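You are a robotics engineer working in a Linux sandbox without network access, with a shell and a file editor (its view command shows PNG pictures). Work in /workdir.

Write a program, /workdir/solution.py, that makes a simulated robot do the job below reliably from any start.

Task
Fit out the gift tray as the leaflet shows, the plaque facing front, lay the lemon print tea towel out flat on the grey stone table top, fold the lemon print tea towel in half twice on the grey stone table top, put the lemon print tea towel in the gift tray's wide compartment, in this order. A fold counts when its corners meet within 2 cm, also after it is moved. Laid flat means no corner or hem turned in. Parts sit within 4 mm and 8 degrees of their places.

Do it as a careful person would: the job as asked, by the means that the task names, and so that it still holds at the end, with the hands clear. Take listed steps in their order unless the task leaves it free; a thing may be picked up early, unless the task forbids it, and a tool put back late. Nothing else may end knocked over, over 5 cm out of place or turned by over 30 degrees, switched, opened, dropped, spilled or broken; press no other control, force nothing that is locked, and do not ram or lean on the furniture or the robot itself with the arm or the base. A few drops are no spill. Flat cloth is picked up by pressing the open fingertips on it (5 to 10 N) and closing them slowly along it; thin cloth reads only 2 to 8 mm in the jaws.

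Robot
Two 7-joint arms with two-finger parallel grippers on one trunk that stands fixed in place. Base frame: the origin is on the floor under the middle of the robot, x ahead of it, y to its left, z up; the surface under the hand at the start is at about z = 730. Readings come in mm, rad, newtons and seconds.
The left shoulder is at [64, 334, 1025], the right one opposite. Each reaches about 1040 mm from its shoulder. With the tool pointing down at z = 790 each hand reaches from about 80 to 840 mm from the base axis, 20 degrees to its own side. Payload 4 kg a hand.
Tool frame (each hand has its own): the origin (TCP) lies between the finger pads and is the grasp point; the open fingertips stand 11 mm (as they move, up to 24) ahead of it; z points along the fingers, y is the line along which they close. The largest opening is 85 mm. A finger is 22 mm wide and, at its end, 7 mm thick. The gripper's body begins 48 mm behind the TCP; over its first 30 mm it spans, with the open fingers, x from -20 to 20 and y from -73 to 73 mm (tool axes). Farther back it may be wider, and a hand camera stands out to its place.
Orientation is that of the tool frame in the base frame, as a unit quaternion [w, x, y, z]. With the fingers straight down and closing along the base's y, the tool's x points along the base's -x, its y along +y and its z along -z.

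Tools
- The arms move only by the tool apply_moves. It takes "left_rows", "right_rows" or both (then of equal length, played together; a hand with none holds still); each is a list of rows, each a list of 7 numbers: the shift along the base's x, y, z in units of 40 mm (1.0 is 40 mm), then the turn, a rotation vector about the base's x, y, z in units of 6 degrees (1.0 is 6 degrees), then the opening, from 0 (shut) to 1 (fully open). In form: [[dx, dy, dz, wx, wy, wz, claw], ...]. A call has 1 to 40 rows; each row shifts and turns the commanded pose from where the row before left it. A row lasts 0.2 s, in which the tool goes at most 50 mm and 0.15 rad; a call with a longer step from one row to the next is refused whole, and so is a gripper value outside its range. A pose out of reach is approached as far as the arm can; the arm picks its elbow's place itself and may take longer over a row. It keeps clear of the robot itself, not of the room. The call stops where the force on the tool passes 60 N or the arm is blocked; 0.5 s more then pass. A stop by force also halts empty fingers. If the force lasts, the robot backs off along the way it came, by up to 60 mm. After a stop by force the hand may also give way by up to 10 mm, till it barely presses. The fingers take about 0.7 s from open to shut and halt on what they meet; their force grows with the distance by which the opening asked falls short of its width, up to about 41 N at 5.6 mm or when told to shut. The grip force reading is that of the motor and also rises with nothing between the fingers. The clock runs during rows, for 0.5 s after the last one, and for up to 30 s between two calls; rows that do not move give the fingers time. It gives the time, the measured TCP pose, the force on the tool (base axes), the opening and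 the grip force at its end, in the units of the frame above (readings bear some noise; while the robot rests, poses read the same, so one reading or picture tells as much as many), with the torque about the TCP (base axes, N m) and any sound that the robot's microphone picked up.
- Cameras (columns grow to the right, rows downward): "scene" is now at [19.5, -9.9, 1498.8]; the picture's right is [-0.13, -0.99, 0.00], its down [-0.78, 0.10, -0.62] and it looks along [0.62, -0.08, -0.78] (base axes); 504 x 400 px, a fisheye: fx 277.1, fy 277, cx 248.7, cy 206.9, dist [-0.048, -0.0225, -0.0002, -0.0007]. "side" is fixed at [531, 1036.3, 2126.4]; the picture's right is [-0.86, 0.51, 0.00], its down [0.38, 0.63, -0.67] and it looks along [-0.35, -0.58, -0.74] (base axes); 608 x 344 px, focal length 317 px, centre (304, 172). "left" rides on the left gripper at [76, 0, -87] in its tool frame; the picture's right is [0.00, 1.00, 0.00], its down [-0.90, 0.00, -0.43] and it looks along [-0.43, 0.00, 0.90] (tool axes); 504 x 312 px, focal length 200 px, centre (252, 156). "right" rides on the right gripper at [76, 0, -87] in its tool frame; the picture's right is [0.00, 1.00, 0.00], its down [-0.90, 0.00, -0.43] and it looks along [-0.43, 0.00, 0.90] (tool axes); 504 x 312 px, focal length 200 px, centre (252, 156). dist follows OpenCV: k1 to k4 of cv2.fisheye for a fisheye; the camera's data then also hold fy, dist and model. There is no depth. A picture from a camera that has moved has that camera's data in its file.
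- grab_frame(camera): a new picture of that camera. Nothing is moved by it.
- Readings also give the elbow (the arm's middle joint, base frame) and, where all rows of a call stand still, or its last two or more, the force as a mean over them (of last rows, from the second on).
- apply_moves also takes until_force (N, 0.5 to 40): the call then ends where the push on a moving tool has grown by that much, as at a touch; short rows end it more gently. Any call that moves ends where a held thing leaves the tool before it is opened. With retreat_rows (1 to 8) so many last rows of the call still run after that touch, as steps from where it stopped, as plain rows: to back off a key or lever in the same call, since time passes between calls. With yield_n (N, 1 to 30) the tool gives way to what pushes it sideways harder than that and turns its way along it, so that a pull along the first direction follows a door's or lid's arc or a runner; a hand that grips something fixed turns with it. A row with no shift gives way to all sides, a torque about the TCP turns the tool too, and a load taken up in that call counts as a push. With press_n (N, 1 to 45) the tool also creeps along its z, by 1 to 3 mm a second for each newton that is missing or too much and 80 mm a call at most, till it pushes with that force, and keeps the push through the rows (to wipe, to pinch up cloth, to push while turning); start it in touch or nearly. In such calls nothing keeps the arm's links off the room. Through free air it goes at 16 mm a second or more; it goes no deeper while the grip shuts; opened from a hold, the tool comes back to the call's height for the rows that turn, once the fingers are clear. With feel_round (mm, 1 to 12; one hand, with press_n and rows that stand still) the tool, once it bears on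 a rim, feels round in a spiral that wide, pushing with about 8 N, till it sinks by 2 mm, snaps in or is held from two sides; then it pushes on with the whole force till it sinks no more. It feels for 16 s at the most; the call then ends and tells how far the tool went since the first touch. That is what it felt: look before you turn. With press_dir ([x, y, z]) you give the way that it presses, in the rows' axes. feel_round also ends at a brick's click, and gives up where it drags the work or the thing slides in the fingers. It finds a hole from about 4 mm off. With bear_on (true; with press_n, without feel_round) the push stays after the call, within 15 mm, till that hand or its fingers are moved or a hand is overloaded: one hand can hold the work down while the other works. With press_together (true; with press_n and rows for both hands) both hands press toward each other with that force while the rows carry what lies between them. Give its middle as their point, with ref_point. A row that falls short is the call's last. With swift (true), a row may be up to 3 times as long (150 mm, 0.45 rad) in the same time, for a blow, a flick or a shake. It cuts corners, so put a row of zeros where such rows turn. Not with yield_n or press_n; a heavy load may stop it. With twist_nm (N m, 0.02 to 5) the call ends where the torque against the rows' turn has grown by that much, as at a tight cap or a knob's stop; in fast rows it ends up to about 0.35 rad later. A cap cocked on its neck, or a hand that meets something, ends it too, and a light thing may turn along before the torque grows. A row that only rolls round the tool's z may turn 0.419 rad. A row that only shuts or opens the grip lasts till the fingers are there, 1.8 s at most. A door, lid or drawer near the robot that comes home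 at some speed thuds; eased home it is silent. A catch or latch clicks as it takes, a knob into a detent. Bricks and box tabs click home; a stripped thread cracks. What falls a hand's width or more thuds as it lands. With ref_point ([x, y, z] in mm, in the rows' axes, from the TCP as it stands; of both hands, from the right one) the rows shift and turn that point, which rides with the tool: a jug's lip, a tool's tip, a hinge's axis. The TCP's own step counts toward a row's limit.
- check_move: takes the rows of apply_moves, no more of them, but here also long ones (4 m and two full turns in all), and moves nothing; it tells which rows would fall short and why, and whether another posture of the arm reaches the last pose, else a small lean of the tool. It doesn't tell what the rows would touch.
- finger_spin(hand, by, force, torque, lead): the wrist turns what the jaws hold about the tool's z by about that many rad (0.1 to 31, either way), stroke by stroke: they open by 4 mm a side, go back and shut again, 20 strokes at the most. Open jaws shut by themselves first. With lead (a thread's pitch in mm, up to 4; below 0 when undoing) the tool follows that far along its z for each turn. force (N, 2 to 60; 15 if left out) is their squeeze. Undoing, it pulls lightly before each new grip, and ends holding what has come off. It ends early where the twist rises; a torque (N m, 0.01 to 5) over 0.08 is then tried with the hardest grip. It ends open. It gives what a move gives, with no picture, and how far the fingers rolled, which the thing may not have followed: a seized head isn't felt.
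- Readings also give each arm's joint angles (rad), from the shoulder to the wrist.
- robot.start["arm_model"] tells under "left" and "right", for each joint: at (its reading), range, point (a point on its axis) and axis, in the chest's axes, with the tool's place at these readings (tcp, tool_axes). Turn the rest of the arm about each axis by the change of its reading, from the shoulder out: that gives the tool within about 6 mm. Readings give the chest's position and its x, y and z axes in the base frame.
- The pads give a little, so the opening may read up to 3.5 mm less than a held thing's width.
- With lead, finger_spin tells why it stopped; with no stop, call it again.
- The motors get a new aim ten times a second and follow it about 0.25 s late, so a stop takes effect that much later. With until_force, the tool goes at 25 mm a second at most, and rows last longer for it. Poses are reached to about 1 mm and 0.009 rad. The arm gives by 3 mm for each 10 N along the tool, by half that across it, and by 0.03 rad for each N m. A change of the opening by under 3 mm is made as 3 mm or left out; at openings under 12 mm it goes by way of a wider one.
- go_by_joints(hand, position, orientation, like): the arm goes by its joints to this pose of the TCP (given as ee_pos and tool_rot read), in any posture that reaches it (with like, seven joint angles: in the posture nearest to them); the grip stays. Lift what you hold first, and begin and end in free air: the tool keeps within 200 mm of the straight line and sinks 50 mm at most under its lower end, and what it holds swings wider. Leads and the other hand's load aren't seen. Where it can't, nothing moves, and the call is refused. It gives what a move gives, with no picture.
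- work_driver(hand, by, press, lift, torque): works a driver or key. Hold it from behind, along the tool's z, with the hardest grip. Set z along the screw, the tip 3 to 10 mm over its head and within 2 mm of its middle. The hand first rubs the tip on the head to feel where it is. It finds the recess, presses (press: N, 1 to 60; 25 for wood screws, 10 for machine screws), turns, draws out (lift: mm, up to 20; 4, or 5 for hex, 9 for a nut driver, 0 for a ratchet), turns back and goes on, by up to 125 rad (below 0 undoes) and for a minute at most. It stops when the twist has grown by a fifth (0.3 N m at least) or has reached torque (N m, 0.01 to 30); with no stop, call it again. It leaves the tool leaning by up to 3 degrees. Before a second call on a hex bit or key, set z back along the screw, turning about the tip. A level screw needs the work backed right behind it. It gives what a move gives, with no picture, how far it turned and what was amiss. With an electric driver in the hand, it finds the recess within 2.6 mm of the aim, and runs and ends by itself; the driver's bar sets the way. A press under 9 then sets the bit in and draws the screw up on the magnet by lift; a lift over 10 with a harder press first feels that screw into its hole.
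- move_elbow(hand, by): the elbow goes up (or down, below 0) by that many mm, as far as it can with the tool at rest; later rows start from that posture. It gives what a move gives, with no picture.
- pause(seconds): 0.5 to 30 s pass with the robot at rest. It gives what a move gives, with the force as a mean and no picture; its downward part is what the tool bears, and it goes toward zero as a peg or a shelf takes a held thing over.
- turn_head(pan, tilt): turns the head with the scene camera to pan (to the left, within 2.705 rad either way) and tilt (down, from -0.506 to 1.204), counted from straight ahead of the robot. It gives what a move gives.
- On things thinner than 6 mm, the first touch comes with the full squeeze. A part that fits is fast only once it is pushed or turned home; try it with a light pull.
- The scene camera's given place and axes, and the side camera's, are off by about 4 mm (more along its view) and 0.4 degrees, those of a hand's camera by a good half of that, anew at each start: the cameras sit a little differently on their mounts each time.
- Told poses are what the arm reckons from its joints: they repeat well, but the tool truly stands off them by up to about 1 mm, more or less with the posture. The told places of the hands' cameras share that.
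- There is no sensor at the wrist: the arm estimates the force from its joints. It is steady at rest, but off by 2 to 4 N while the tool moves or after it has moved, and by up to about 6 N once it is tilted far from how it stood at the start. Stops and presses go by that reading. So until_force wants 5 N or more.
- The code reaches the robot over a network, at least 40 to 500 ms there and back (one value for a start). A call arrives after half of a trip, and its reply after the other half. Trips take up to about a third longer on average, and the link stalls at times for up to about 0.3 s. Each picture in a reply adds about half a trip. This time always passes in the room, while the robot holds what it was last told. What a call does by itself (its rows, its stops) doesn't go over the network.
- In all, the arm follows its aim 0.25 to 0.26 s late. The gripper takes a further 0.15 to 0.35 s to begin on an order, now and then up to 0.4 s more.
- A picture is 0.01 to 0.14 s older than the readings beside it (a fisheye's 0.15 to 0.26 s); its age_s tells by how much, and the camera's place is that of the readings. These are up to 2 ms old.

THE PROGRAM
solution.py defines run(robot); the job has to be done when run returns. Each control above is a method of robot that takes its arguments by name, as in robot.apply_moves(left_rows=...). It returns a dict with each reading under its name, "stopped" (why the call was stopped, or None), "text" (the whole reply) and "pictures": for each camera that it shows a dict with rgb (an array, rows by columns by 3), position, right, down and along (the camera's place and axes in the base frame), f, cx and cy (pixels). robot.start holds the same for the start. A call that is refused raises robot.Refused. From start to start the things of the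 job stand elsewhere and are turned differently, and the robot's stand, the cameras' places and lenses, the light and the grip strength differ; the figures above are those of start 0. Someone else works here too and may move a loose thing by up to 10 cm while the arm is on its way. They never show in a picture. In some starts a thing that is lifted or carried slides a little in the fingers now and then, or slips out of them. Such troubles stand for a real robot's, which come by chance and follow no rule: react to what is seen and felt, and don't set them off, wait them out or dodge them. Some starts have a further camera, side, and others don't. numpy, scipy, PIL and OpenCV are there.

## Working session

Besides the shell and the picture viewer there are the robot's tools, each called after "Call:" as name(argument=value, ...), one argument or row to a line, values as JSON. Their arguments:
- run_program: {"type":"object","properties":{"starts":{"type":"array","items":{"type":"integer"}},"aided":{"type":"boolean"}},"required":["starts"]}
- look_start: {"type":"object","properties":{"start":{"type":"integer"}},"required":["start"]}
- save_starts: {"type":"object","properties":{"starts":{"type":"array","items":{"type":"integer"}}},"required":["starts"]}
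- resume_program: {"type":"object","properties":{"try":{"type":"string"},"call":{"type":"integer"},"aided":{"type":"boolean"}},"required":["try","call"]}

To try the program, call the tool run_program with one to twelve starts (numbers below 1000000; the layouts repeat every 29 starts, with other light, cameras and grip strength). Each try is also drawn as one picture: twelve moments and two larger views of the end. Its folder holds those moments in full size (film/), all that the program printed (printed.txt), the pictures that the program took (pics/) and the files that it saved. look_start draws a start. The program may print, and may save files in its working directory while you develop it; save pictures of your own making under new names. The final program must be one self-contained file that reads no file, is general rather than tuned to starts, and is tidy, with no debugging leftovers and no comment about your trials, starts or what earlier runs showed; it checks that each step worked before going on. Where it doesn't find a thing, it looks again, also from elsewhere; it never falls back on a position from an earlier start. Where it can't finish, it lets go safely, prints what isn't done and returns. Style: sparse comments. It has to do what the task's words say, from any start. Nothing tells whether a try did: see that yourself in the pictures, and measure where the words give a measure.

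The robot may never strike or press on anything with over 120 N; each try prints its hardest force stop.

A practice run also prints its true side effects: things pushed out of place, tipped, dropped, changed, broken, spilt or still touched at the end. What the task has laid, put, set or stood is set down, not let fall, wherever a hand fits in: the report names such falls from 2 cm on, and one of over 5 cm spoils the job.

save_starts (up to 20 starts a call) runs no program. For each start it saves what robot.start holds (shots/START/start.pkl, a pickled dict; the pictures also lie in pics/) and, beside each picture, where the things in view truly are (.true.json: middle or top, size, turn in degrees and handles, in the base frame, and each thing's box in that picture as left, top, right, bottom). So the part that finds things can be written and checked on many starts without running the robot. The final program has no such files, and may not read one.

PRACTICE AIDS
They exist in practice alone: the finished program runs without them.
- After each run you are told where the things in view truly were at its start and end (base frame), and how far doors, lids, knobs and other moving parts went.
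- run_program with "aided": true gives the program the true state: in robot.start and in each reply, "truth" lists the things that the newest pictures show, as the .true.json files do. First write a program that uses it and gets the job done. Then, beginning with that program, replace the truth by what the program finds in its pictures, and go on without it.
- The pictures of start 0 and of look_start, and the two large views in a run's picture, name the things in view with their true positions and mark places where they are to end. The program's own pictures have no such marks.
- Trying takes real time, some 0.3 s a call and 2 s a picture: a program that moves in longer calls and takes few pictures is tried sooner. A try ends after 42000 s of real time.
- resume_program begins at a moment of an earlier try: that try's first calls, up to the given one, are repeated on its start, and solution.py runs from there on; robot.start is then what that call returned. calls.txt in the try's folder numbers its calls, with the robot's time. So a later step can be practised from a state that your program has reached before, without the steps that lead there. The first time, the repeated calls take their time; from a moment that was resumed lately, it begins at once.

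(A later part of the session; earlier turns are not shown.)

```bash
cd /workdir && wc -l src/*.py && cat src/z_run.py && cat x33.py
```

```text
   162 src/a_rig.py
    35 src/b_cam.py
   167 src/c_arm.py
   152 src/d_motion.py
   139 src/e_see.py
    94 src/f_fit.py
   219 src/g_scene.py
   236 src/h_parts.py
   254 src/i_fitter.py
    91 src/s_slide.py
   207 src/t_cloth.py
   353 src/u_towel.py
   299 src/v_fold.py
    15 src/z_run.py
  2423 total


def run(robot):
    job = Packer(robot)
    steps = [("fit out the tray", job.fit_out), ("make room on the table", job.clear_bed),
             ("lay out the towel, fold it twice and put it in the tray", job.pack_towel), ("slide the tray and the board back", job.tidy)]
    try:
        while steps:
            steps[0][1]()
            del steps[0]
    except (Trouble, robot.Refused) as trouble:
        print(f"Not done: {'; '.join(name for name, _ in steps)} ({trouble}).")
        for step in (job.put_down, job.return_tray) if job.homes else (job.clear_hands,) if job.table else ():
            with suppress(Trouble, robot.Refused):
                step()
def st(g,k=3): return '%s/%d'%(I(g.table.into(cor(g)[k])),tw(g)['top_z']-730)
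def crimp(g,opening,cover,force,k=3,h='right',slow=1):
    C=cor(g); inward=unit(at(unit(C[k-1]-C[k])+unit(C[(k+1)%4]-C[k]),0)); z=C[k][2]-731; tip=at(C[k],g.floor())-inward*min(z*z/27,17)
    yaw=min((heading(inward)+s for s in (90,-90)),key=lambda y:abs(wrap(y-g.arm[h].azimuth(tip))))
    p,R=g.pinch_cost(h,tip+(cover+opening/2+30)*inward,yaw)[1]; g.stand_on({h:(p,R)},opening)
    q=at(p,g.aim[h][0][2]); g.move({h:[(q+4*UP,R),(q+4*UP-27*inward,R)]},step=8)
    c=(g.pos(h)-cor(g)[k])@inward-opening/2; q=g.aim[h][0]+(cover-c)*inward; g.go(h,q); g.touch(h,q-14*UP)
    c=g.pos(h)-cor(g)[k]; out=['cover %.1f side %.1f'%(c@inward-opening/2,c@left_of(inward)),st(g,k)]
    with suppress(Slipped):
        g.play({h:[(at(q,g.aim[h][0][2]),R,c) for c in np.repeat(closing(opening),slow)]},press_n=force,press_dir=DOWN)
    out+=[st(g,k),g.width(h)]; g.frame(h)
    g.let_go([h],opening,40); P(opening,cover,force,*out,st(g,k)); return cor(g)[k][2]-730
def recurl(g,k=3,h='right'):
    C=cor(g); inward=unit(at(unit(C[k-1]-C[k])+unit(C[(k+1)%4]-C[k]),0)); tip=at(C[k],g.floor())
    yaw=min((heading(inward)+s for s in (90,-90)),key=lambda y:abs(wrap(y-g.arm[h].azimuth(tip))))
    p,R=g.pinch_cost(h,tip-16*inward,yaw)[1]; g.stand_on({h:(p,R)},0); q=g.aim[h][0]
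    g.move({h:[(q+3*UP,R),(q+3*UP+11*inward,R),(q+12*UP+20*inward,R),(q+8*UP+30*inward,R),(q+5*UP+40*inward,R)]},step=5); g.touch(h,g.aim[h][0]-12*UP); a=st(g,k); g.go(h,g.aim[h][0]+40*UP,step=15); P('  recurl',a,st(g,k)); return cor(g)[k][2]-730
@guarded
def run(robot):
    g=resumed(robot,Y); g.frame('right')
    for a in PARAMS:
        if crimp(g,*a)<12 and recurl(g)<12 and recurl(g)<12: break
```

```bash
cd /workdir && cat src/u_towel.py
```

```text
PINCH = 50.0
RIDGE = 19.0


def closing(opening):
    """Claw values that shut slowly, and at the last in one step."""
    return np.minimum(np.r_[opening, np.linspace(opening, 11, int(opening / 4.5)), 0, 0, 0], opening) / JAW


def drape(start, end, hang):
    """(ahead, height) for fingertips that draw what hangs under them over the table till it lies."""
    drag = end - start - hang
    return [(start, hang + 50), (start + 5, hang + 22), (start + 0.8 * drag + 8, hang - 22),
            (end - 0.5 * hang, 0.48 * hang), (end - 40, 32), (end - 12, 14), (end, 5)]


def sweep(end, flap):
    """The last of a drape with a flap ahead of the fingers: back while that comes down, then on again."""
    return [(end - 0.35 * flap, flap + 14), (end - 0.9 * flap - 10, 0.62 * flap), (end - 1.5 * flap - 12, 8), (end, 7)]


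class Lift:
    """Both hands go up from their pinches, swing round, and follow a path (ahead, height) in a frame."""

    def __init__(self, tips, yaws, swing, place, path):
        self.tips, self.yaws, self.swing, self.place, self.path = tips, yaws, swing, place, path
        self.top = place.out([path[0][0], 0, path[0][1]])
        self.middle = (tips["left"] + tips["right"]) / 2

    def stops(self, span, centres):
        arms = {h: tip - self.middle if span is None else unit(tip - self.middle) * span / 2 for h, tip in self.tips.items()}
        return {h: [(centre + turn(UP, turned) @ arms[h], self.yaws[h] + turned, UPRIGHT) for centre, turned in centres] for h in HANDS}

    def rise(self, span=None, shares=(0.05, 0.35, 0.65, 0.95, 1)):
        return self.stops(span, [(self.middle + t * (self.top - self.middle) * UP, 0) for t in shares])

    def onward(self, span=None):
        way = at(self.top - self.middle, 0)
        shares = np.sin(np.linspace(0, np.pi / 2, int(max(norm(way) / 19, abs(self.swing) / 4.5, 3)))) ** 2
        centres = [(self.top - (1 - t) * way, t * self.swing) for t in shares]
        centres += [(self.place.out([ahead, 0, height]), self.swing) for ahead, height in self.path[:1] * 7 + self.path]
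        return self.stops(span, centres)


class Clother(Slider):
    """Pinches, carries and lays down cloth."""

    def front(self, u, shift=0.0, low=60.0, high=345.0, yaw=0.0):
        """A place on the table in front of the robot, as far as these bounds along the table allow."""
        return self.table.inner([u, np.clip(self.table.into([460, 0, 0])[1] + shift, low, high), 0], yaw)

    @property
    def bed(self):
        return self.front(230)

    def wait(self, h):
        """Holds a hand up beside the bed, over the table."""
        spot = self.bed.out([60, SIDE[h] * 340, 300])
        self.travel(h, *self.holding(h, spot, self.arm[h].azimuth(spot)), self.floor() + 200, JAW)

    def cloth_in(self, pics, anywhere=False):
        sheet = Sheet(self.table, (-40, -340), (620, 640), 1.5)
        allowed = (self.room(sheet.points + 2 * UP) > 0) | (self.table.into(sheet.points)[..., 0] < 1) | anywhere
        return Cloth(sheet, *sheet.draw([unburnt(pic) for pic in pics], 3), allowed)

    def cloth_seen(self, h, target, distance, yaws, whole=True):
        """Looks at the towel from above; from further places too if the whole is wanted and some is not clear."""
        pics, cloth = [], None
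        for attempt in range(4):
            pics.append(self.look(h, target, distance, yaws))
            try:
                cloth = self.cloth_in(pics)
            except Trouble:
                target = self.bed.out([0, 220 * (-1) ** attempt, 0])
                continue
            rim = near(cloth.mask, 4) & (cloth.depth < 6)
            hidden = rim & (~cloth.seen | (cloth.sheet.glare(cloth.colour) > 1.17) & (attempt == 0))
            if hidden.sum() < 25 or not whole:
                break
            target = self.bed.into(cloth.sheet.points[blobs(hidden)[0]].mean(0))
            target = self.bed.out(np.clip(target, [-110, -220, 0], [210, 160, 0]))
        if cloth is None:
            raise Trouble("the towel is not found")
        return cloth

    def view_bed(self, target=None, distance=440.0):
        self.withdraw()
        self.wait("left")
        return self.cloth_seen("right", self.bed.origin if target is None else target, distance, self.bed.yaw + np.array([0, -15, 15]))

    def holding(self, h, tip, yaw, lean=UPRIGHT, level=False):
        """The pose with the fingertips at a point; level keeps both tips equally high."""
        R = joined(yaw, lean)
        p, R = self.arm[h].eased(tip, R, TIP, R[:, 1] if level else None, 50 if level else 76)
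        if not level and tip[2] < self.floor() + 12:
            even = self.holding(h, tip, yaw, R[:, 1] * (R[:, 1] @ lean), True)
            if self.arm[h].strain(*even) < 0.8 and even[1][2, 0] > -0.5:
                return even
        low = p[2] + TIP * R[2, 2] - 11 * abs(R[2, 0]) - 7 * abs(R[2, 1]) - self.floor()
        return p + max(0, -low) * UP, R

    def tip(self, h):
        p, R = self.aim[h]
        return p + TIP * R[:, 2]

    def yaw(self, h):
        return split(self.aim[h][1])[0]

    def pinch_cost(self, h, tip, yaw, opening=PINCH):
        p, R = self.holding(h, at(tip, self.floor()), yaw, level=True)
        if R[2, 0] < -0.5:
            return np.inf, (p, R)
        return self.cost(h, p, R, opening, room=15) + 3 * (1 + R[2, 2]), (p, R)

    def aside(self, h, p, R):
        """A pose above this one and off to the hand's own side, clear of the other arm."""
        tip = at(p + TIP * R[:, 2], self.floor() + 110) + [0, 110 * SIDE[h], 0]
        return self.dodged(h, *self.holding(h, tip, split(R)[0]))

    def approach(self, poses, opening, gap=20.0):
        crowded = len(poses) == 2 and self.apart(poses) < 140 and max(norm(self.pos(h) - p) for h, (p, _) in poses.items()) > 70
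        for h, (p, R) in poses.items():
            stop = self.aside(h, p, R) if crowded else (p + gap * UP, R)
            self.travel(h, *stop, self.floor() + 130 * (norm(self.pos(h) - p) > 70), opening)
            self.raise_elbow(h, 25 if crowded else 60)
        if crowded and self.move({h: [(p + z * UP, R) for z in (90, gap)] for h, (p, R) in poses.items()}):
            raise Trouble("the hands do not get to the towel together")

    def withdraw(self):
        if self.apart(self.aim) < 140:
            self.move({h: [self.aside(h, *self.aim[h])] for h in HANDS})

    def stand_on(self, poses, opening):
        self.approach(poses, opening, 28)
        for h, (p, _) in poses.items():
            self.touch(h, p - 14 * UP)

    def pinch(self, poses, opening):
        """Pinches the cloth under these poses; folds that spring out of the closing jaws do not matter."""
        self.stand_on(poses, opening)
        for attempt in range(3):
            with suppress(Slipped):
                return self.play({h: [(at(p, self.aim[h][0][2]), R, claw) for claw in closing(opening)] for h, (p, R) in poses.items()},
                                 press_n=8, press_dir=DOWN)
            opening = min(map(self.width, poses))

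    def let_go(self, hands, opening=PINCH, rise=90.0):
        with suppress(Slipped):
            self.grip(hands, opening, rows=2)
        with suppress(Slipped):
            self.move({h: [(self.aim[h][0] + z * UP, None) for z in (15, rise)] for h in hands}, step=25)

    def paired(self, stops):
        """Poses for both hands at their stops, leant apart as far as is needed to keep the arms clear of each other."""
        sideways = 3 * ramp(stops[0][0][2] - self.floor(), 50, 150)
        axis, options = left_of(unit(unit(stops[0][0] - stops[1][0]) + [0, sideways, 0])), []
        for angle in np.radians(range(0, 28, 3)):
            poses = {h: self.holding(h, tip, yaw, lean + SIDE[h] * angle * axis) for h, (tip, yaw, lean) in zip(HANDS, stops)}
            options.append((self.apart(poses), poses))
            if options[-1][0] > 38:
                break
        return max(options, key=lambda option: option[0])[1]

    def posed(self, ways):
        if len(ways) == 1:
            return {h: [self.holding(h, *stop) for stop in way] for h, way in ways.items()}
        pairs = [self.paired(stops) for stops in zip(ways["left"], ways["right"])]
        return {h: [poses[h] for poses in pairs] for h in HANDS}

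    def carry(self, ways, step=30.0, **options):
        """Moves fingertips that hold cloth through lists of (point, yaw, lean)."""
        stopped = self.move(self.posed(ways), step=step, **options)
        if min(self.width(h) for h in ways) < 0.4:
            raise Slipped("the towel slips out of the fingers")
        if stopped and not options:
            raise Trouble("the arms do not get through with the towel: " + stopped)
        return stopped

    def way_cost(self, ways):
        """Counts strain, lack of room, and how far the hands have to lean otherwise than wanted, most of all near the table."""
        poses, cost = self.posed(ways), 0
        for h in HANDS:
            for (p, R), (tip, yaw, lean) in zip(poses[h], ways[h]):
                off = (1 - R[:, 2] @ joined(yaw, lean)[:, 2]) * (12 if tip[2] < self.floor() + 60 else 2)
                cost = max(cost, self.cost(h, p, R, 10, room=15 - 11 * bool(lean.any())) + off)
        gap = min(self.apart(dict(zip(HANDS, pair))) for pair in zip(*poses.values()))
        return cost + (np.inf if gap < 25 else max(0, 1 - gap / 60))

    def best_lift(self, pairs, lays, span=None):
        """The easiest way to lift by one of these pairs of points and to lay down by one of these (frame, path), with its cost.
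        A pair's first point comes to lie on the frame's left."""
        lifts, best = [], (np.inf, None)
        for pair, hands in product(pairs, (HANDS, HANDS[::-1])):
            tips, ridge = dict(zip(hands, pair)), heading(pair[0] - pair[1])
            for sides in ((0, 180), (180, 180), (0, 0), (180, 0)):
                yaws = dict(zip(hands, ridge + np.array(sides)))
                costs, poses = zip(*(self.pinch_cost(h, tips[h], yaws[h]) for h in HANDS))
                for rank, (place, path) in enumerate(lays if self.apart(dict(zip(HANDS, poses))) > 20 else []):
                    lift = Lift(tips, yaws, wrap(place.yaw + 90 - ridge), place, path)
                    ways = {h: lift.rise()[h][1:3] + way[:1] + way[::-4] for h, way in lift.onward(span).items()}
                    twist = max(abs(wrap(yaw - self.arm[h].azimuth(p))) for h in HANDS for p, yaw, _ in ways[h])
                    lifts.append((sum(costs) + rank / 20 + (twist / 140) ** 8 + abs(lift.swing) / 300, lift, ways))
        for cost, lift, ways in sorted(lifts, key=lambda option: option[0]):
            if cost < best[0]:
                best = min(best, (cost + self.way_cost(ways), lift), key=lambda option: option[0])
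        return best

    def pinch_both(self, lift, openings, shear=0.0):
        """Pinches with both hands, and anew with one that holds too little. Jaws set askew take a shear out of the cloth."""
        hands = HANDS[::-1]
        for opening in openings:
            skew = np.clip(np.degrees(shear / (opening + 7)), -15, 15)
            self.pinch({h: self.pinch_cost(h, lift.tips[h], lift.yaws[h] - skew)[1] for h in hands}, opening)
            hands = [h for h in hands if self.width(h) < 1.5]
            if not hands:
                return
            self.let_go(hands, opening, rise=28)
        raise Trouble("the fingers get no hold on the towel")

    def draw_out(self, h):
        """Lifts what one hand holds and draws it out along the table."""
        arm, tip, place = self.arm[h], self.tip(h), self.front(190, yaw=90 * SIDE[h])
        free = [ahead for ahead in range(-230, 231, 10) if self.room(place.out([ahead, 0, 2])) > 60 or abs(ahead) < 100]
        out, twist = at(tip - arm.shoulder, 0), np.clip(wrap(self.yaw(h) - arm.azimuth(tip)), -120, 120)
        stops = [at(tip + t * unit(out) * max(400 - norm(out), 0), max(tip[2], self.floor() + z)) for t, z in ((0, 40), (0.3, 200), (1, 430))]
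        stops += [place.out([ahead, 0, z]) for ahead, z in drape(free[0], free[-1], free[-1] - free[0] - 60)]
        self.carry({h: [(p, arm.azimuth(p) + twist, UPRIGHT) for p in stops]}, 40)
        self.let_go([h])

    def holders(self):
        self.aim = {h: self.pose(h) for h in HANDS}
        return [h for h in HANDS if 0.4 < self.width(h) < 20]

    def put_down(self):
        """Sets down whatever cloth a hand still holds."""
        self.holders()
        low = [h for h in HANDS if self.tip(h)[2] < self.floor() + 160 and self.room(at(self.tip(h), self.floor())) > 30]
        if low:
            with suppress(Slipped):
                self.move({h: [(self.pos(h) - max(self.tip(h)[2] - self.floor() - 25, 0) * UP, None)] for h in low}, step=25)
            self.let_go(low)
        if len(self.holders()) == 1:
            with suppress(Trouble):
                h, = self.holders()
                self.wait(other(h))
                self.draw_out(h)
        tips = {h: self.tip(h) for h in self.holders()}
        if tips:
            middle = self.bed.into(np.mean(list(tips.values()), 0))
            shift, high = self.bed.R @ (np.clip(middle, -60, 60) - middle), max(middle[2], 220)
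            with suppress(Trouble):
                self.carry({h: [(at(tip + t * shift, self.floor() + z), self.yaw(h), UPRIGHT) for t, z in ((0, high), (1, high), (1, 25))]
                            for h, tip in tips.items()})
            self.let_go(list(tips))


class Spreader(Clother):
    """Spreads the towel: hung from a line near one end, as on a clothesline, it is drawn over the table and laid down."""

    def has_room(self, place, behind, length, width):
        """Whether a cloth lies on the table there, with nothing in its way from this far behind its middle."""
        lying = self.table.into(place.out(grid_of((-length / 2, length / 2), (-width / 2, width / 2), (0,))))
        swept = place.out(grid_of(np.linspace(-behind, length / 2, 9), np.linspace(-width / 2, width / 2, 7), (2,)))
        return lying[:, 0].min() > 15 and lying[:, 1].max() < TABLE_HALF - 20 and self.room(swept, ("tray", "board", "leaflet")).min() > 12

    def lays(self, line):
        held = max(line.flap, 30)
        start, end = -line.length / 2 - 75, line.length / 2 - held
        path = drape(start, end, line.length - held - RIDGE)
        if line.flap:
            path = [stop for stop in path if stop[1] > line.flap + 10] + sweep(end, line.flap - RIDGE)
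        yaws = (90, -90) if line.length == LONG else (0, 180)
        places = [self.front(240 if yaw == 0 else 205, shift, yaw=yaw) for shift in (0, 50, -50, 100) for yaw in yaws]
        return [(place, path) for place in places if self.has_room(place, -start, line.length, line.width)][:6]

    def next_lay(self, cloth):
        """The best line that both hands reach and the lift by it, if there is one."""
        best = (np.inf, None)
        for line in sorted([*cloth.hem_lines(), *cloth.tip_lines(PINCH)], key=lambda line: line.cost)[:8]:
            if line.cost + 0.5 < best[0]:
                pairs = [line.ends] if line.flap else [line.ends, line.ends[::-1]]
                cost, lift = self.best_lift(pairs, self.lays(line), line.width - 2 * INSET)
                best = min(best, (line.cost + cost / 2, (line, lift)), key=lambda option: option[0])
        return best[1]

    def lay_anew(self, line, lift):
        self.pinch_both(lift, (PINCH, 58))
        self.carry(lift.rise(), 40)
        span, whole = norm(np.subtract(*line.ends)), line.width - 2 * INSET - 3
        if span < whole - 5:
            taut = self.carry(lift.rise(whole, shares=(1,)), 10, until_force=7)
            span = norm(self.tip("left") - self.tip("right")) - 5 * bool(taut)
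        self.carry(lift.onward(span))
        self.let_go(HANDS)

    def smooth(self, slack, ends):
        """Draws a pleat out, if both hands reach it, with shut fingers that slide on the cloth once it is taut."""
        pull, options = unit(ends[0] - ends[1]) * (slack / 2 + 7), []
        for hands, sides in product((HANDS, HANDS[::-1]), product((90, -90), repeat=2)):
            ways = {h: [(at(end + t * sense * pull, self.floor()), heading(pull) + side, UPRIGHT) for t in (0, 1)]
                    for h, end, sense, side in zip(hands, ends, (1, -1), sides)}
            twist = sum(abs(wrap(way[0][1] - self.arm[h].azimuth(way[0][0]))) for h, way in ways.items())
            options.append((self.way_cost(ways) + twist / 400, ways))
        cost, ways = min(options, key=lambda option: option[0])
        if cost == np.inf:
            return False
        poses = self.posed(ways)
        self.stand_on({h: poses[h][0] for h in HANDS[::-1]}, 0)
        self.move({h: [self.aim[h], (self.aim[h][0] + b[0] - a[0], b[1])] for h, (a, b) in poses.items()}, step=6, press_n=6, press_dir=DOWN)
        self.move({h: [(self.aim[h][0] + 70 * UP, None)] for h in HANDS}, step=25)
        return True

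    def loosen(self, cloth):
        """Hangs the towel from one hand and draws it out along the table."""
        options = []
        for nook, h, side in product(cloth.tips, HANDS, range(0, 360, 45)):
            yaw = heading(nook.inward) + side
            tip = cloth.room_for(nook.tip, direction(yaw + 90), PINCH)
            cost, pose = self.pinch_cost(h, tip, yaw)
            twist = wrap(yaw - self.arm[h].azimuth(tip))
            options.append((cost + norm(tip - nook.tip) / 30 + (twist / 90) ** 2 - 2 * nook.true, h, pose))
        cost, h, pose = min(options, key=lambda option: option[0])
        if cost == np.inf:
            raise Lost("the towel lies out of reach")
        self.park(other(h), 30)
        self.pinch({h: pose}, PINCH)
        self.draw_out(h)

    def spread(self):
        best = idle = pulls = 0
        for attempt in range(40):
            cloth, slack = self.view_bed(), 10 + attempt / 5
            if cloth.lies_flat(slack):
                return cloth
            try:
                if cloth.is_open() and pulls < 3 and cloth.gathers()[0] >= slack and self.smooth(*cloth.gathers()):
                    pulls += 1
                    continue
                share, pulls = cloth.area / (LONG * SHORT), 0
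                best, idle = (share, 0) if share > min(best + 0.05, 0.75) else (best, idle + 1)
                lay = idle < 2 + (len(cloth.corners) > 2) and self.next_lay(cloth)
                if lay:
                    self.lay_anew(*lay)
                else:
                    best = 0
                    self.loosen(cloth)
            except Lost:
                raise
            except Trouble:
                self.put_down()
        raise Lost("the towel does not come to lie flat")
```

```bash
cd /workdir && cat src/v_fold.py
```

```text
SLANT, BITE, EAR = 50.0, 24.0, 31.0
CUFF, DEEP_CUFF, STRADDLE = 41.0, 54.0, 78.0
TWO_LAYERS, FOUR_LAYERS, WAD = 2.2, 3.7, 9.5
HALVED, QUARTERED = (225, 316), (232, 160)
ARC = ((0.9, 0.18), (0.55, 0.56), (0.15, 0.83), (-0.2, 0.8), (-0.55, 0.58), (-0.8, 0.3), (-0.94, 0.11), (-1, -0.03))
WIDE = np.array([-46.0, 0.0, 0.0])
INTO_TRAY = ((-70, 215), (0, 210), (14, 178), (2, 135), (-60, 60), (-95, 30))


def leaning(toward, degrees):
    """The lean of a hand whose body tips this way."""
    return np.radians(degrees) * left_of(toward)


class Flap:
    """The half of the once folded towel that is turned over: its hem runs from the folded edge to the open corner."""

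    def __init__(self, hem, goal):
        self.hem, self.goal, self.length = hem, goal, norm(hem[1] - hem[0])
        self.along = unit(hem[1] - hem[0])
        self.out = left_of(self.along) * np.sign(left_of(self.along) @ (hem[0] - goal[0]))
        self.yaw = heading(-self.along)

    def astride(self, s, opening, spin=0.0, depth=BITE, height=1.5, slant=SLANT):
        """A slanted pose with one fingertip on the table under the hem."""
        R = joined(self.yaw, leaning(self.out, slant))
        R = turn(R[:, 2], spin * np.sign(np.cross(R[:, 2], UP) @ self.along)) @ R
        up = R[:, 1] * np.sign(R[2, 1])
        nose = self.hem[0] + s * self.along - depth * self.out + (7 * up[2] + 11 * abs(R[2, 0]) + height) * UP
        return nose + opening / 2 * up - tip_ahead(opening) * R[:, 2], R, opening / JAW

    def across(self, tip):
        """The points of the hem and of the opposite side that lie abreast of a fingertip."""
        share = (tip - self.hem[0]) @ self.along / self.length
        return [ends[0] + share * (ends[1] - ends[0]) for ends in (self.hem, self.goal)]

    def over(self, h, tip, arc, end=None):
        """Stops on the arc that takes a point of the flap to its mirror image, or shifted so that they end above a given point."""
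        a, b = self.across(tip)
        radius, leans = (tip - (a + b) / 2) @ unit(a - b), (-30, 0, SLANT) if h == "right" else (-45, 0, 0)
        centre = (a + b) / 2 if end is None else end + radius * unit(a - b)
        return [(centre + radius * x * unit(a - b) + (radius * z + 13) * UP, self.yaw, leaning(self.out, np.interp(x, (-0.8, 0.2, 0.95), leans)))
                for x, z in arc]


class Folder(Spreader):
    """Folds the spread towel twice."""

    pack = None

    def folding_places(self, behind):
        """Places for the first fold, those first where the second is easiest."""
        def strain(place):
            flap = Flap(*(place.out([[LONG / 4, y, 0], [-LONG / 4, y, 0]]) for y in (-SHORT / 2, SHORT / 2)))
            threading = max(self.cost("right", *flap.astride(*stop)[:2], stop[1]) for stop in ((70, 68, 40, -35), (200, 34)))
            turning = self.way_cost({h: flap.over(h, flap.hem[0] - BITE * flap.out + s * flap.along, ARC[::7]) for h, s in zip(HANDS, (22, 200))})
            return turning + threading + self.pinch_cost("left", flap.hem[0] - BITE * flap.out, flap.yaw + 90)[0]
        places = [Place([x, y, self.floor()], 13) for x in (420, 440, 460) for y in (-35, -10, -60, 15, -80, -100)]
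        return sorted((place for place in places if self.has_room(place, behind, LONG / 2 + 60, SHORT - 30)), key=strain)[:4]

    def first_fold(self, cloth):
        """Lifted along its middle line, the halves hang evenly and are laid down together."""
        corners = cloth.squared()
        a, b, c, d = np.roll(corners, int(norm(corners[0] - corners[1]) < norm(corners[1] - corners[2])), 0)
        ends, start, hang = cloth.across((a + b) / 2, (c + d) / 2, INSET + 1), -LONG / 4 - 80, (LONG - PINCH) / 2
        pairs = [pair + 2 * left_of(unit(pair[0] - pair[1])) for pair in (ends, ends[::-1])]
        lift = self.best_lift(pairs, [(place, drape(start, hang - LONG / 4, hang)) for place in self.folding_places(-start)])[1]
        if lift is None:
            self.loosen(cloth)
            raise Trouble("the hands do not reach the towel together")
        self.pinch_both(lift, (PINCH, 58, 66), (a + d - b - c) / 2 @ unit(ends[1] - ends[0]) - 3.5)
        self.carry(lift.rise(), 24)
        self.carry(lift.onward(), 24)
        self.let_go(HANDS, 26)
        self.pack = lift.place

    def edge_pinch(self, h, edge, out, yaw, cuff):
        """One finger holds the cloth down while the other, rolled down onto the table, pushes its edge in till all layers rise."""
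        def pose(gap):
            return self.holding(h, edge + (gap / 2 - cuff) * out, yaw, leaning(out, 3.1 * min(CUFF / cuff, 1)), True)
        self.stand_on({h: pose(cuff + 7)}, cuff + 7)
        claws = closing(cuff + 7)
        poses = [pose(max(claw * JAW, 6)) for claw in np.r_[claws[0], claws]]
        self.play({h: [(at(p, self.aim[h][0][2]), R, claw) for (p, R), claw in zip(poses, claws)]}, press_n=8, press_dir=DOWN)

    def stand_by(self, flap, h):
        self.travel(h, *flap.astride(75, 68, 40, -40, 30)[:2], self.floor() + 130, 68)

    def trace(self, flap, h, start, end, drawn_in):
        """The other hand lifts the folded corner that it holds till this one has all hems between its fingers; a thick pack
        is first covered by the upper finger. Then the corner is pinned down, and this hand slides along the hems and grips their end."""
        helper, depth = other(h), BITE + 9 + drawn_in
        tip, yaw = at(self.tip(helper), self.floor()), self.yaw(helper)
        lifted = [(tip + (ahead + drawn_in / 3) * flap.along + z * (UP - (15 - drawn_in) / 60 * flap.out), yaw, leaning(-flap.out, lean))
                  for ahead, z, lean in ((1, 25, 5), (17, 64, 22), (7, 38, 22), (1, 12, 21))]
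        if drawn_in:
            self.carry({helper: lifted[3:]}, 15)
            self.go(h, *flap.astride(start + 8, JAW, 30, -7, slant=45), step=15)
        self.carry({helper: lifted[bool(drawn_in):2]}, 15)
        entry = flap.astride(start + 4, JAW, 32, depth - 25) if drawn_in else flap.astride(start, 68, 40, -30)
        self.move({h: [entry, flap.astride(start, 68, 40, depth)]}, step=12)
        self.move({h: [flap.astride(start + 16, 54, 22, depth - 2), flap.astride(start + 26, 36, 0, depth - 6)],
                   **self.posed({helper: lifted[2:]})}, step=8)
        self.touch(helper, self.aim[helper][0] - 20 * UP)
        self.go(h, *flap.astride(end, 34), step=10)
        gaps = [34, 34, 28, 22, 16, 11, 0, 0, 0]
        self.play({h: [(*flap.astride(end, max(a, 3))[:2], b / JAW) for a, b in zip(gaps, gaps[1:])]})

    def brush_off(self, h, way):
        """Opens a hand and topples the ridge that it held this way."""
        p, R = self.aim[h]
        self.move({h: [(p + s * way + z * UP, R, 30 / JAW) for s, z in ((0, 3), (8, 4), (16, 4), (55, 5), (60, 50))]}, step=12)

    def slip_off(self, h):
        """A slanted hand raises its upper finger and draws back from under the cloth."""
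        p, R = self.aim[h]
        up = R[:, 1] * np.sign(R[2, 1])
        steps = ((0.1, 0), (7, 0), (11, 0), (11, 12), (11, 24), (11, 36), (11, 50), (11, 70))
        self.play({h: [(p + rise * up - back * R[:, 2], R, 26 / JAW) for rise, back in steps]})

    def unroll(self, h, way, opening):
        """Opens a hand so that only the rear finger moves, and sweeps what it held flat this way."""
        p, R = self.aim[h]
        rear = (3 - opening / 2) * R[:, 1] * np.sign(R[:, 1] @ way)
        self.play({h: [(p + t * rear, R, opening / JAW) for t in (0.01, 0.7, 1)]})
        self.move({h: [(p + rear + x * way + z * UP, R) for x, z in ((12, 4), (48, 7), (60, 50))]}, step=15)

    def turn_over(self, flap):
        """Just before they come down, the hands see where the corners of the lower half have slid to."""
        tips = {h: self.tip(h) for h in HANDS}
        self.carry({h: flap.over(h, tips[h], ARC[:-2]) for h in HANDS}, 20)
        lower = Flap([self.cloth_in([self.frame(h)]).outermost(corner, -SIDE[h] * flap.along - flap.out, 50)
                      for h, corner in zip(HANDS, flap.goal)], flap.hem)
        end = lower.length - min((flap.hem[1] - tips["right"]) @ flap.along, 30) - 1
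        spots = {"left": (max(24, end - norm(tips["left"] - tips["right"]) - 4), CUFF + 1), "right": (end, BITE + 10)}
        self.carry({h: flap.over(h, tips[h], ARC[-2:], lower.hem[0] + s * lower.along - depth * lower.out) for h, (s, depth) in spots.items()}, 15)
        self.unroll("left", lower.out, 38)
        self.unroll("right", lower.out, 26)

    def folded(self, size, slack, bulge=13):
        """Checks the towel's shape and that its top layer reaches the open corners."""
        cloth = self.view_bed(self.pack.origin, 380)
        if not cloth.is_oblong(size, bulge) or max(norm(cloth.recess(k)) for k in ((0, 3) if size == HALVED else (3,))) > slack:
            raise Trouble("the corners of the fold do not meet")
        return cloth

    def take_corner(self, slack):
        """Gives the flap as it lies once the right hand has both its layers close to their corner."""
        for attempt in range(4):
            a, b, c, d = self.folded(HALVED, slack + 4 * attempt, 28 if attempt else 13).squared()
            flap, width = Flap([b, a], [c, d]), norm(a - d)
            self.stand_by(flap, "right")
            self.edge_pinch("left", b - BITE * flap.out, -flap.along, flap.yaw + 90, DEEP_CUFF)
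            if self.width("left") < WAD + 2 * attempt:
                self.trace(flap, "right", DEEP_CUFF + 18, flap.length - EAR, 0)
            self.brush_off("left", -flap.along)
            if TWO_LAYERS < self.width("right") < WAD:
                cloth = self.cloth_seen("left", (a + b + 2 * (c + d)) / 6, 330, self.pack.yaw + np.array([0, 20]), False)
                _, b, c, d = cloth.squared()
                a = cloth.rim(d + (width - 65) * unit(b - c), unit(c - d))
                flap = Flap([b, d + width * unit(a - d)], [c, d])
                if (flap.hem[1] - self.tip("right")) @ flap.along < EAR + 2:
                    return flap
            if self.width("right") < 20:
                self.slip_off("right")
        raise Trouble("the fingers do not get both layers of the towel")

    def second_fold(self, slack):
        flap = self.take_corner(slack)
        self.edge_pinch("left", flap.hem[0] + 22 * flap.along, flap.out, flap.yaw, CUFF)
        self.turn_over(flap)
        self.pack = Place(sum(flap.goal) / 2 + SHORT / 4 * flap.out, heading(flap.out))


class Packer(Folder):
    """Lays the folded towel in the tray, which is slid within reach of both hands for that."""

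    def __init__(self, robot):
        super().__init__(robot)
        self.homes, self.served = {}, False

    def clear_bed(self):
        self.homes = {"tray": self.tray, "board": self.board}
        self.shift_board(self.table.inner([625, self.table.into(self.board.origin)[1], 0], -90))

    def swivel(self, cloth):
        """Turns the folded towel under the fingertips till the left hand gets at its hems."""
        middle = cloth.box()[0]
        goal = Place(at([max(middle.origin[0], 465), middle.origin[1]], self.floor()), -17)
        (p, R), (q, S) = (self.holding("right", at(place.origin, self.floor() - TIP + tip_ahead(JAW)), place.yaw + 90, level=True)
                          for place in (middle, goal))
        self.stand_on({"right": (p, R)}, JAW)
        self.move({"right": [(self.aim["right"][0] + q - p, S)]}, step=8, swing=3, press_n=5, press_dir=DOWN)
        self.go("right", self.aim["right"][0] + 60 * UP)
        self.pack = goal

    def squeeze(self, h, spot, yaw):
        """The fingers stand on the table on both sides of a corner and push its edges together, so that all layers rise."""
        p, R = self.pinch_cost(h, spot, yaw, STRADDLE)[1]
        self.stand_on({h: (p, R)}, STRADDLE)
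        claws = np.repeat(closing(STRADDLE), 2)[1:-3]
        with suppress(Slipped):
            self.play({h: [(at(p, self.aim[h][0][2] + tip_ahead(gap) - tip_ahead(STRADDLE)), R, claw)
                           for gap, claw in zip(np.r_[STRADDLE, STRADDLE, claws * JAW], claws)]}, press_n=6, press_dir=DOWN)

    def take_pack(self, slack):
        """The right hand takes the folded corner, the left all four open ones."""
        for attempt in range(4):
            a, b, c, d = self.folded(QUARTERED, slack, 30).squared()
            flap = Flap([c, d], [b, a])
            inward = unit(flap.along - flap.out)
            self.stand_by(flap, "left")
            with suppress(Slipped):
                self.squeeze("right", c + (26 + 2 * attempt) * inward, heading(-inward))
                self.trace(flap, "left", 62, flap.length - EAR - 5, 15)
                if self.width("left") > FOUR_LAYERS and self.width("right") > TWO_LAYERS:
                    return flap
            self.let_go(["right"], 50, 50)
            self.slip_off("left")
        raise Trouble("the fingers do not get all layers of the folded towel")

    def serving(self, span):
        """The stops at which the hands, this far apart on the hems, lay the towel down from the divider on."""
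        tray = self.tray
        return {"left": [(tray.out([x, 7 - span / 2, z]), tray.yaw + 90, leaning(-tray.R[:, 0], 40)) for x, z in INTO_TRAY],
                "right": [(tray.out([x, 7 + span / 2, z]), tray.yaw + 135, UPRIGHT) for x, z in INTO_TRAY]}

    def lift_in(self, flap):
        tips = {h: self.tip(h) for h in HANDS}
        place, _, rim = self.tray_by_rim(self.gaze(self.tray.origin))
        if rim.mean() > 0.38 and norm(place.origin - self.tray.origin) > 22:
            self.set_tray(place)
        ways = self.serving(norm((tips["left"] - tips["right"])[:2]))
        self.carry({h: [(tips[h] - x * flap.out + z * UP, self.yaw(h), leaning(flap.out, lean * (h == "left")))
                        for x, z, lean in ((4, 30, SLANT), (55, 140, 40), (110, 205, 40))] + ways[h][:2] for h in HANDS}, 22)
        self.carry({h: way[2:] for h, way in ways.items()}, 15)
        self.slip_off("left")
        self.let_go(HANDS, 44)

    def view_tray(self):
        self.withdraw()
        self.wait("left")
        pic = self.look("right", self.tray.out(WIDE), 360, self.tray.yaw + np.array([90, 75, 105]))
        sheet = Sheet(self.tray, (-330, -260), (200, 260), 1.5)
        cloth = Cloth(sheet, *sheet.draw([unburnt(pic)], 12), True)
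        return cloth, abs(self.tray.into(sheet.points) - WIDE)[..., :2]

    def stow(self, slack):
        self.swivel(self.folded(QUARTERED, slack))
        self.served = True
        self.find_tray()
        if self.way_cost(self.serving(175)) > 0.75:
            self.shift_tray(Place([470, -420, self.floor()], -90))
        self.lift_in(self.take_pack(slack + 2))
        cloth, off = self.view_tray()
        corner = np.linalg.norm(cloth.quad() - self.tray.out([-141, -128, 0]), axis=1).argmin()
        if (off[cloth.mask] < (103, 136)).all(1).mean() < 0.9 or norm(cloth.recess(corner)) > slack + 3:
            raise Trouble("the towel does not lie neatly in the wide compartment")

    def take_out(self):
        """Clears the wide compartment and the table for a new start."""
        for attempt in range(3):
            with suppress(Trouble):
                cloth, off = self.view_tray()
                depth = cloth.depth * (off < (60, 70)).all(-1)
                if depth.max() < 15:
                    break
                spot = cloth.sheet.points.reshape(-1, 3)[depth.argmax()] + (TRAY_FLOOR + 5) * UP
                self.pinch({"right": self.holding("right", spot, self.tray.yaw + 90, level=True)}, PINCH)
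                self.draw_out("right")
        self.return_tray()

    def return_tray(self):
        self.shift_tray(self.homes["tray"])
        self.served = False

    def pack_towel(self):
        """Whatever does not come out neat is spread out and folded again."""
        for slack in (16, 16, 16, 17, 17, 18, 19, 20, 20, 20):
            try:
                self.put_down()
                if self.served:
                    self.take_out()
                self.first_fold(self.spread())
                self.second_fold(slack)
                return self.stow(slack)
            except Lost:
                raise
            except Trouble as trouble:
                last = trouble
        raise last

    def tidy(self):
        self.return_tray()
        self.shift_board(self.homes["board"])
        for h in HANDS:
            self.park(h, 30)
```

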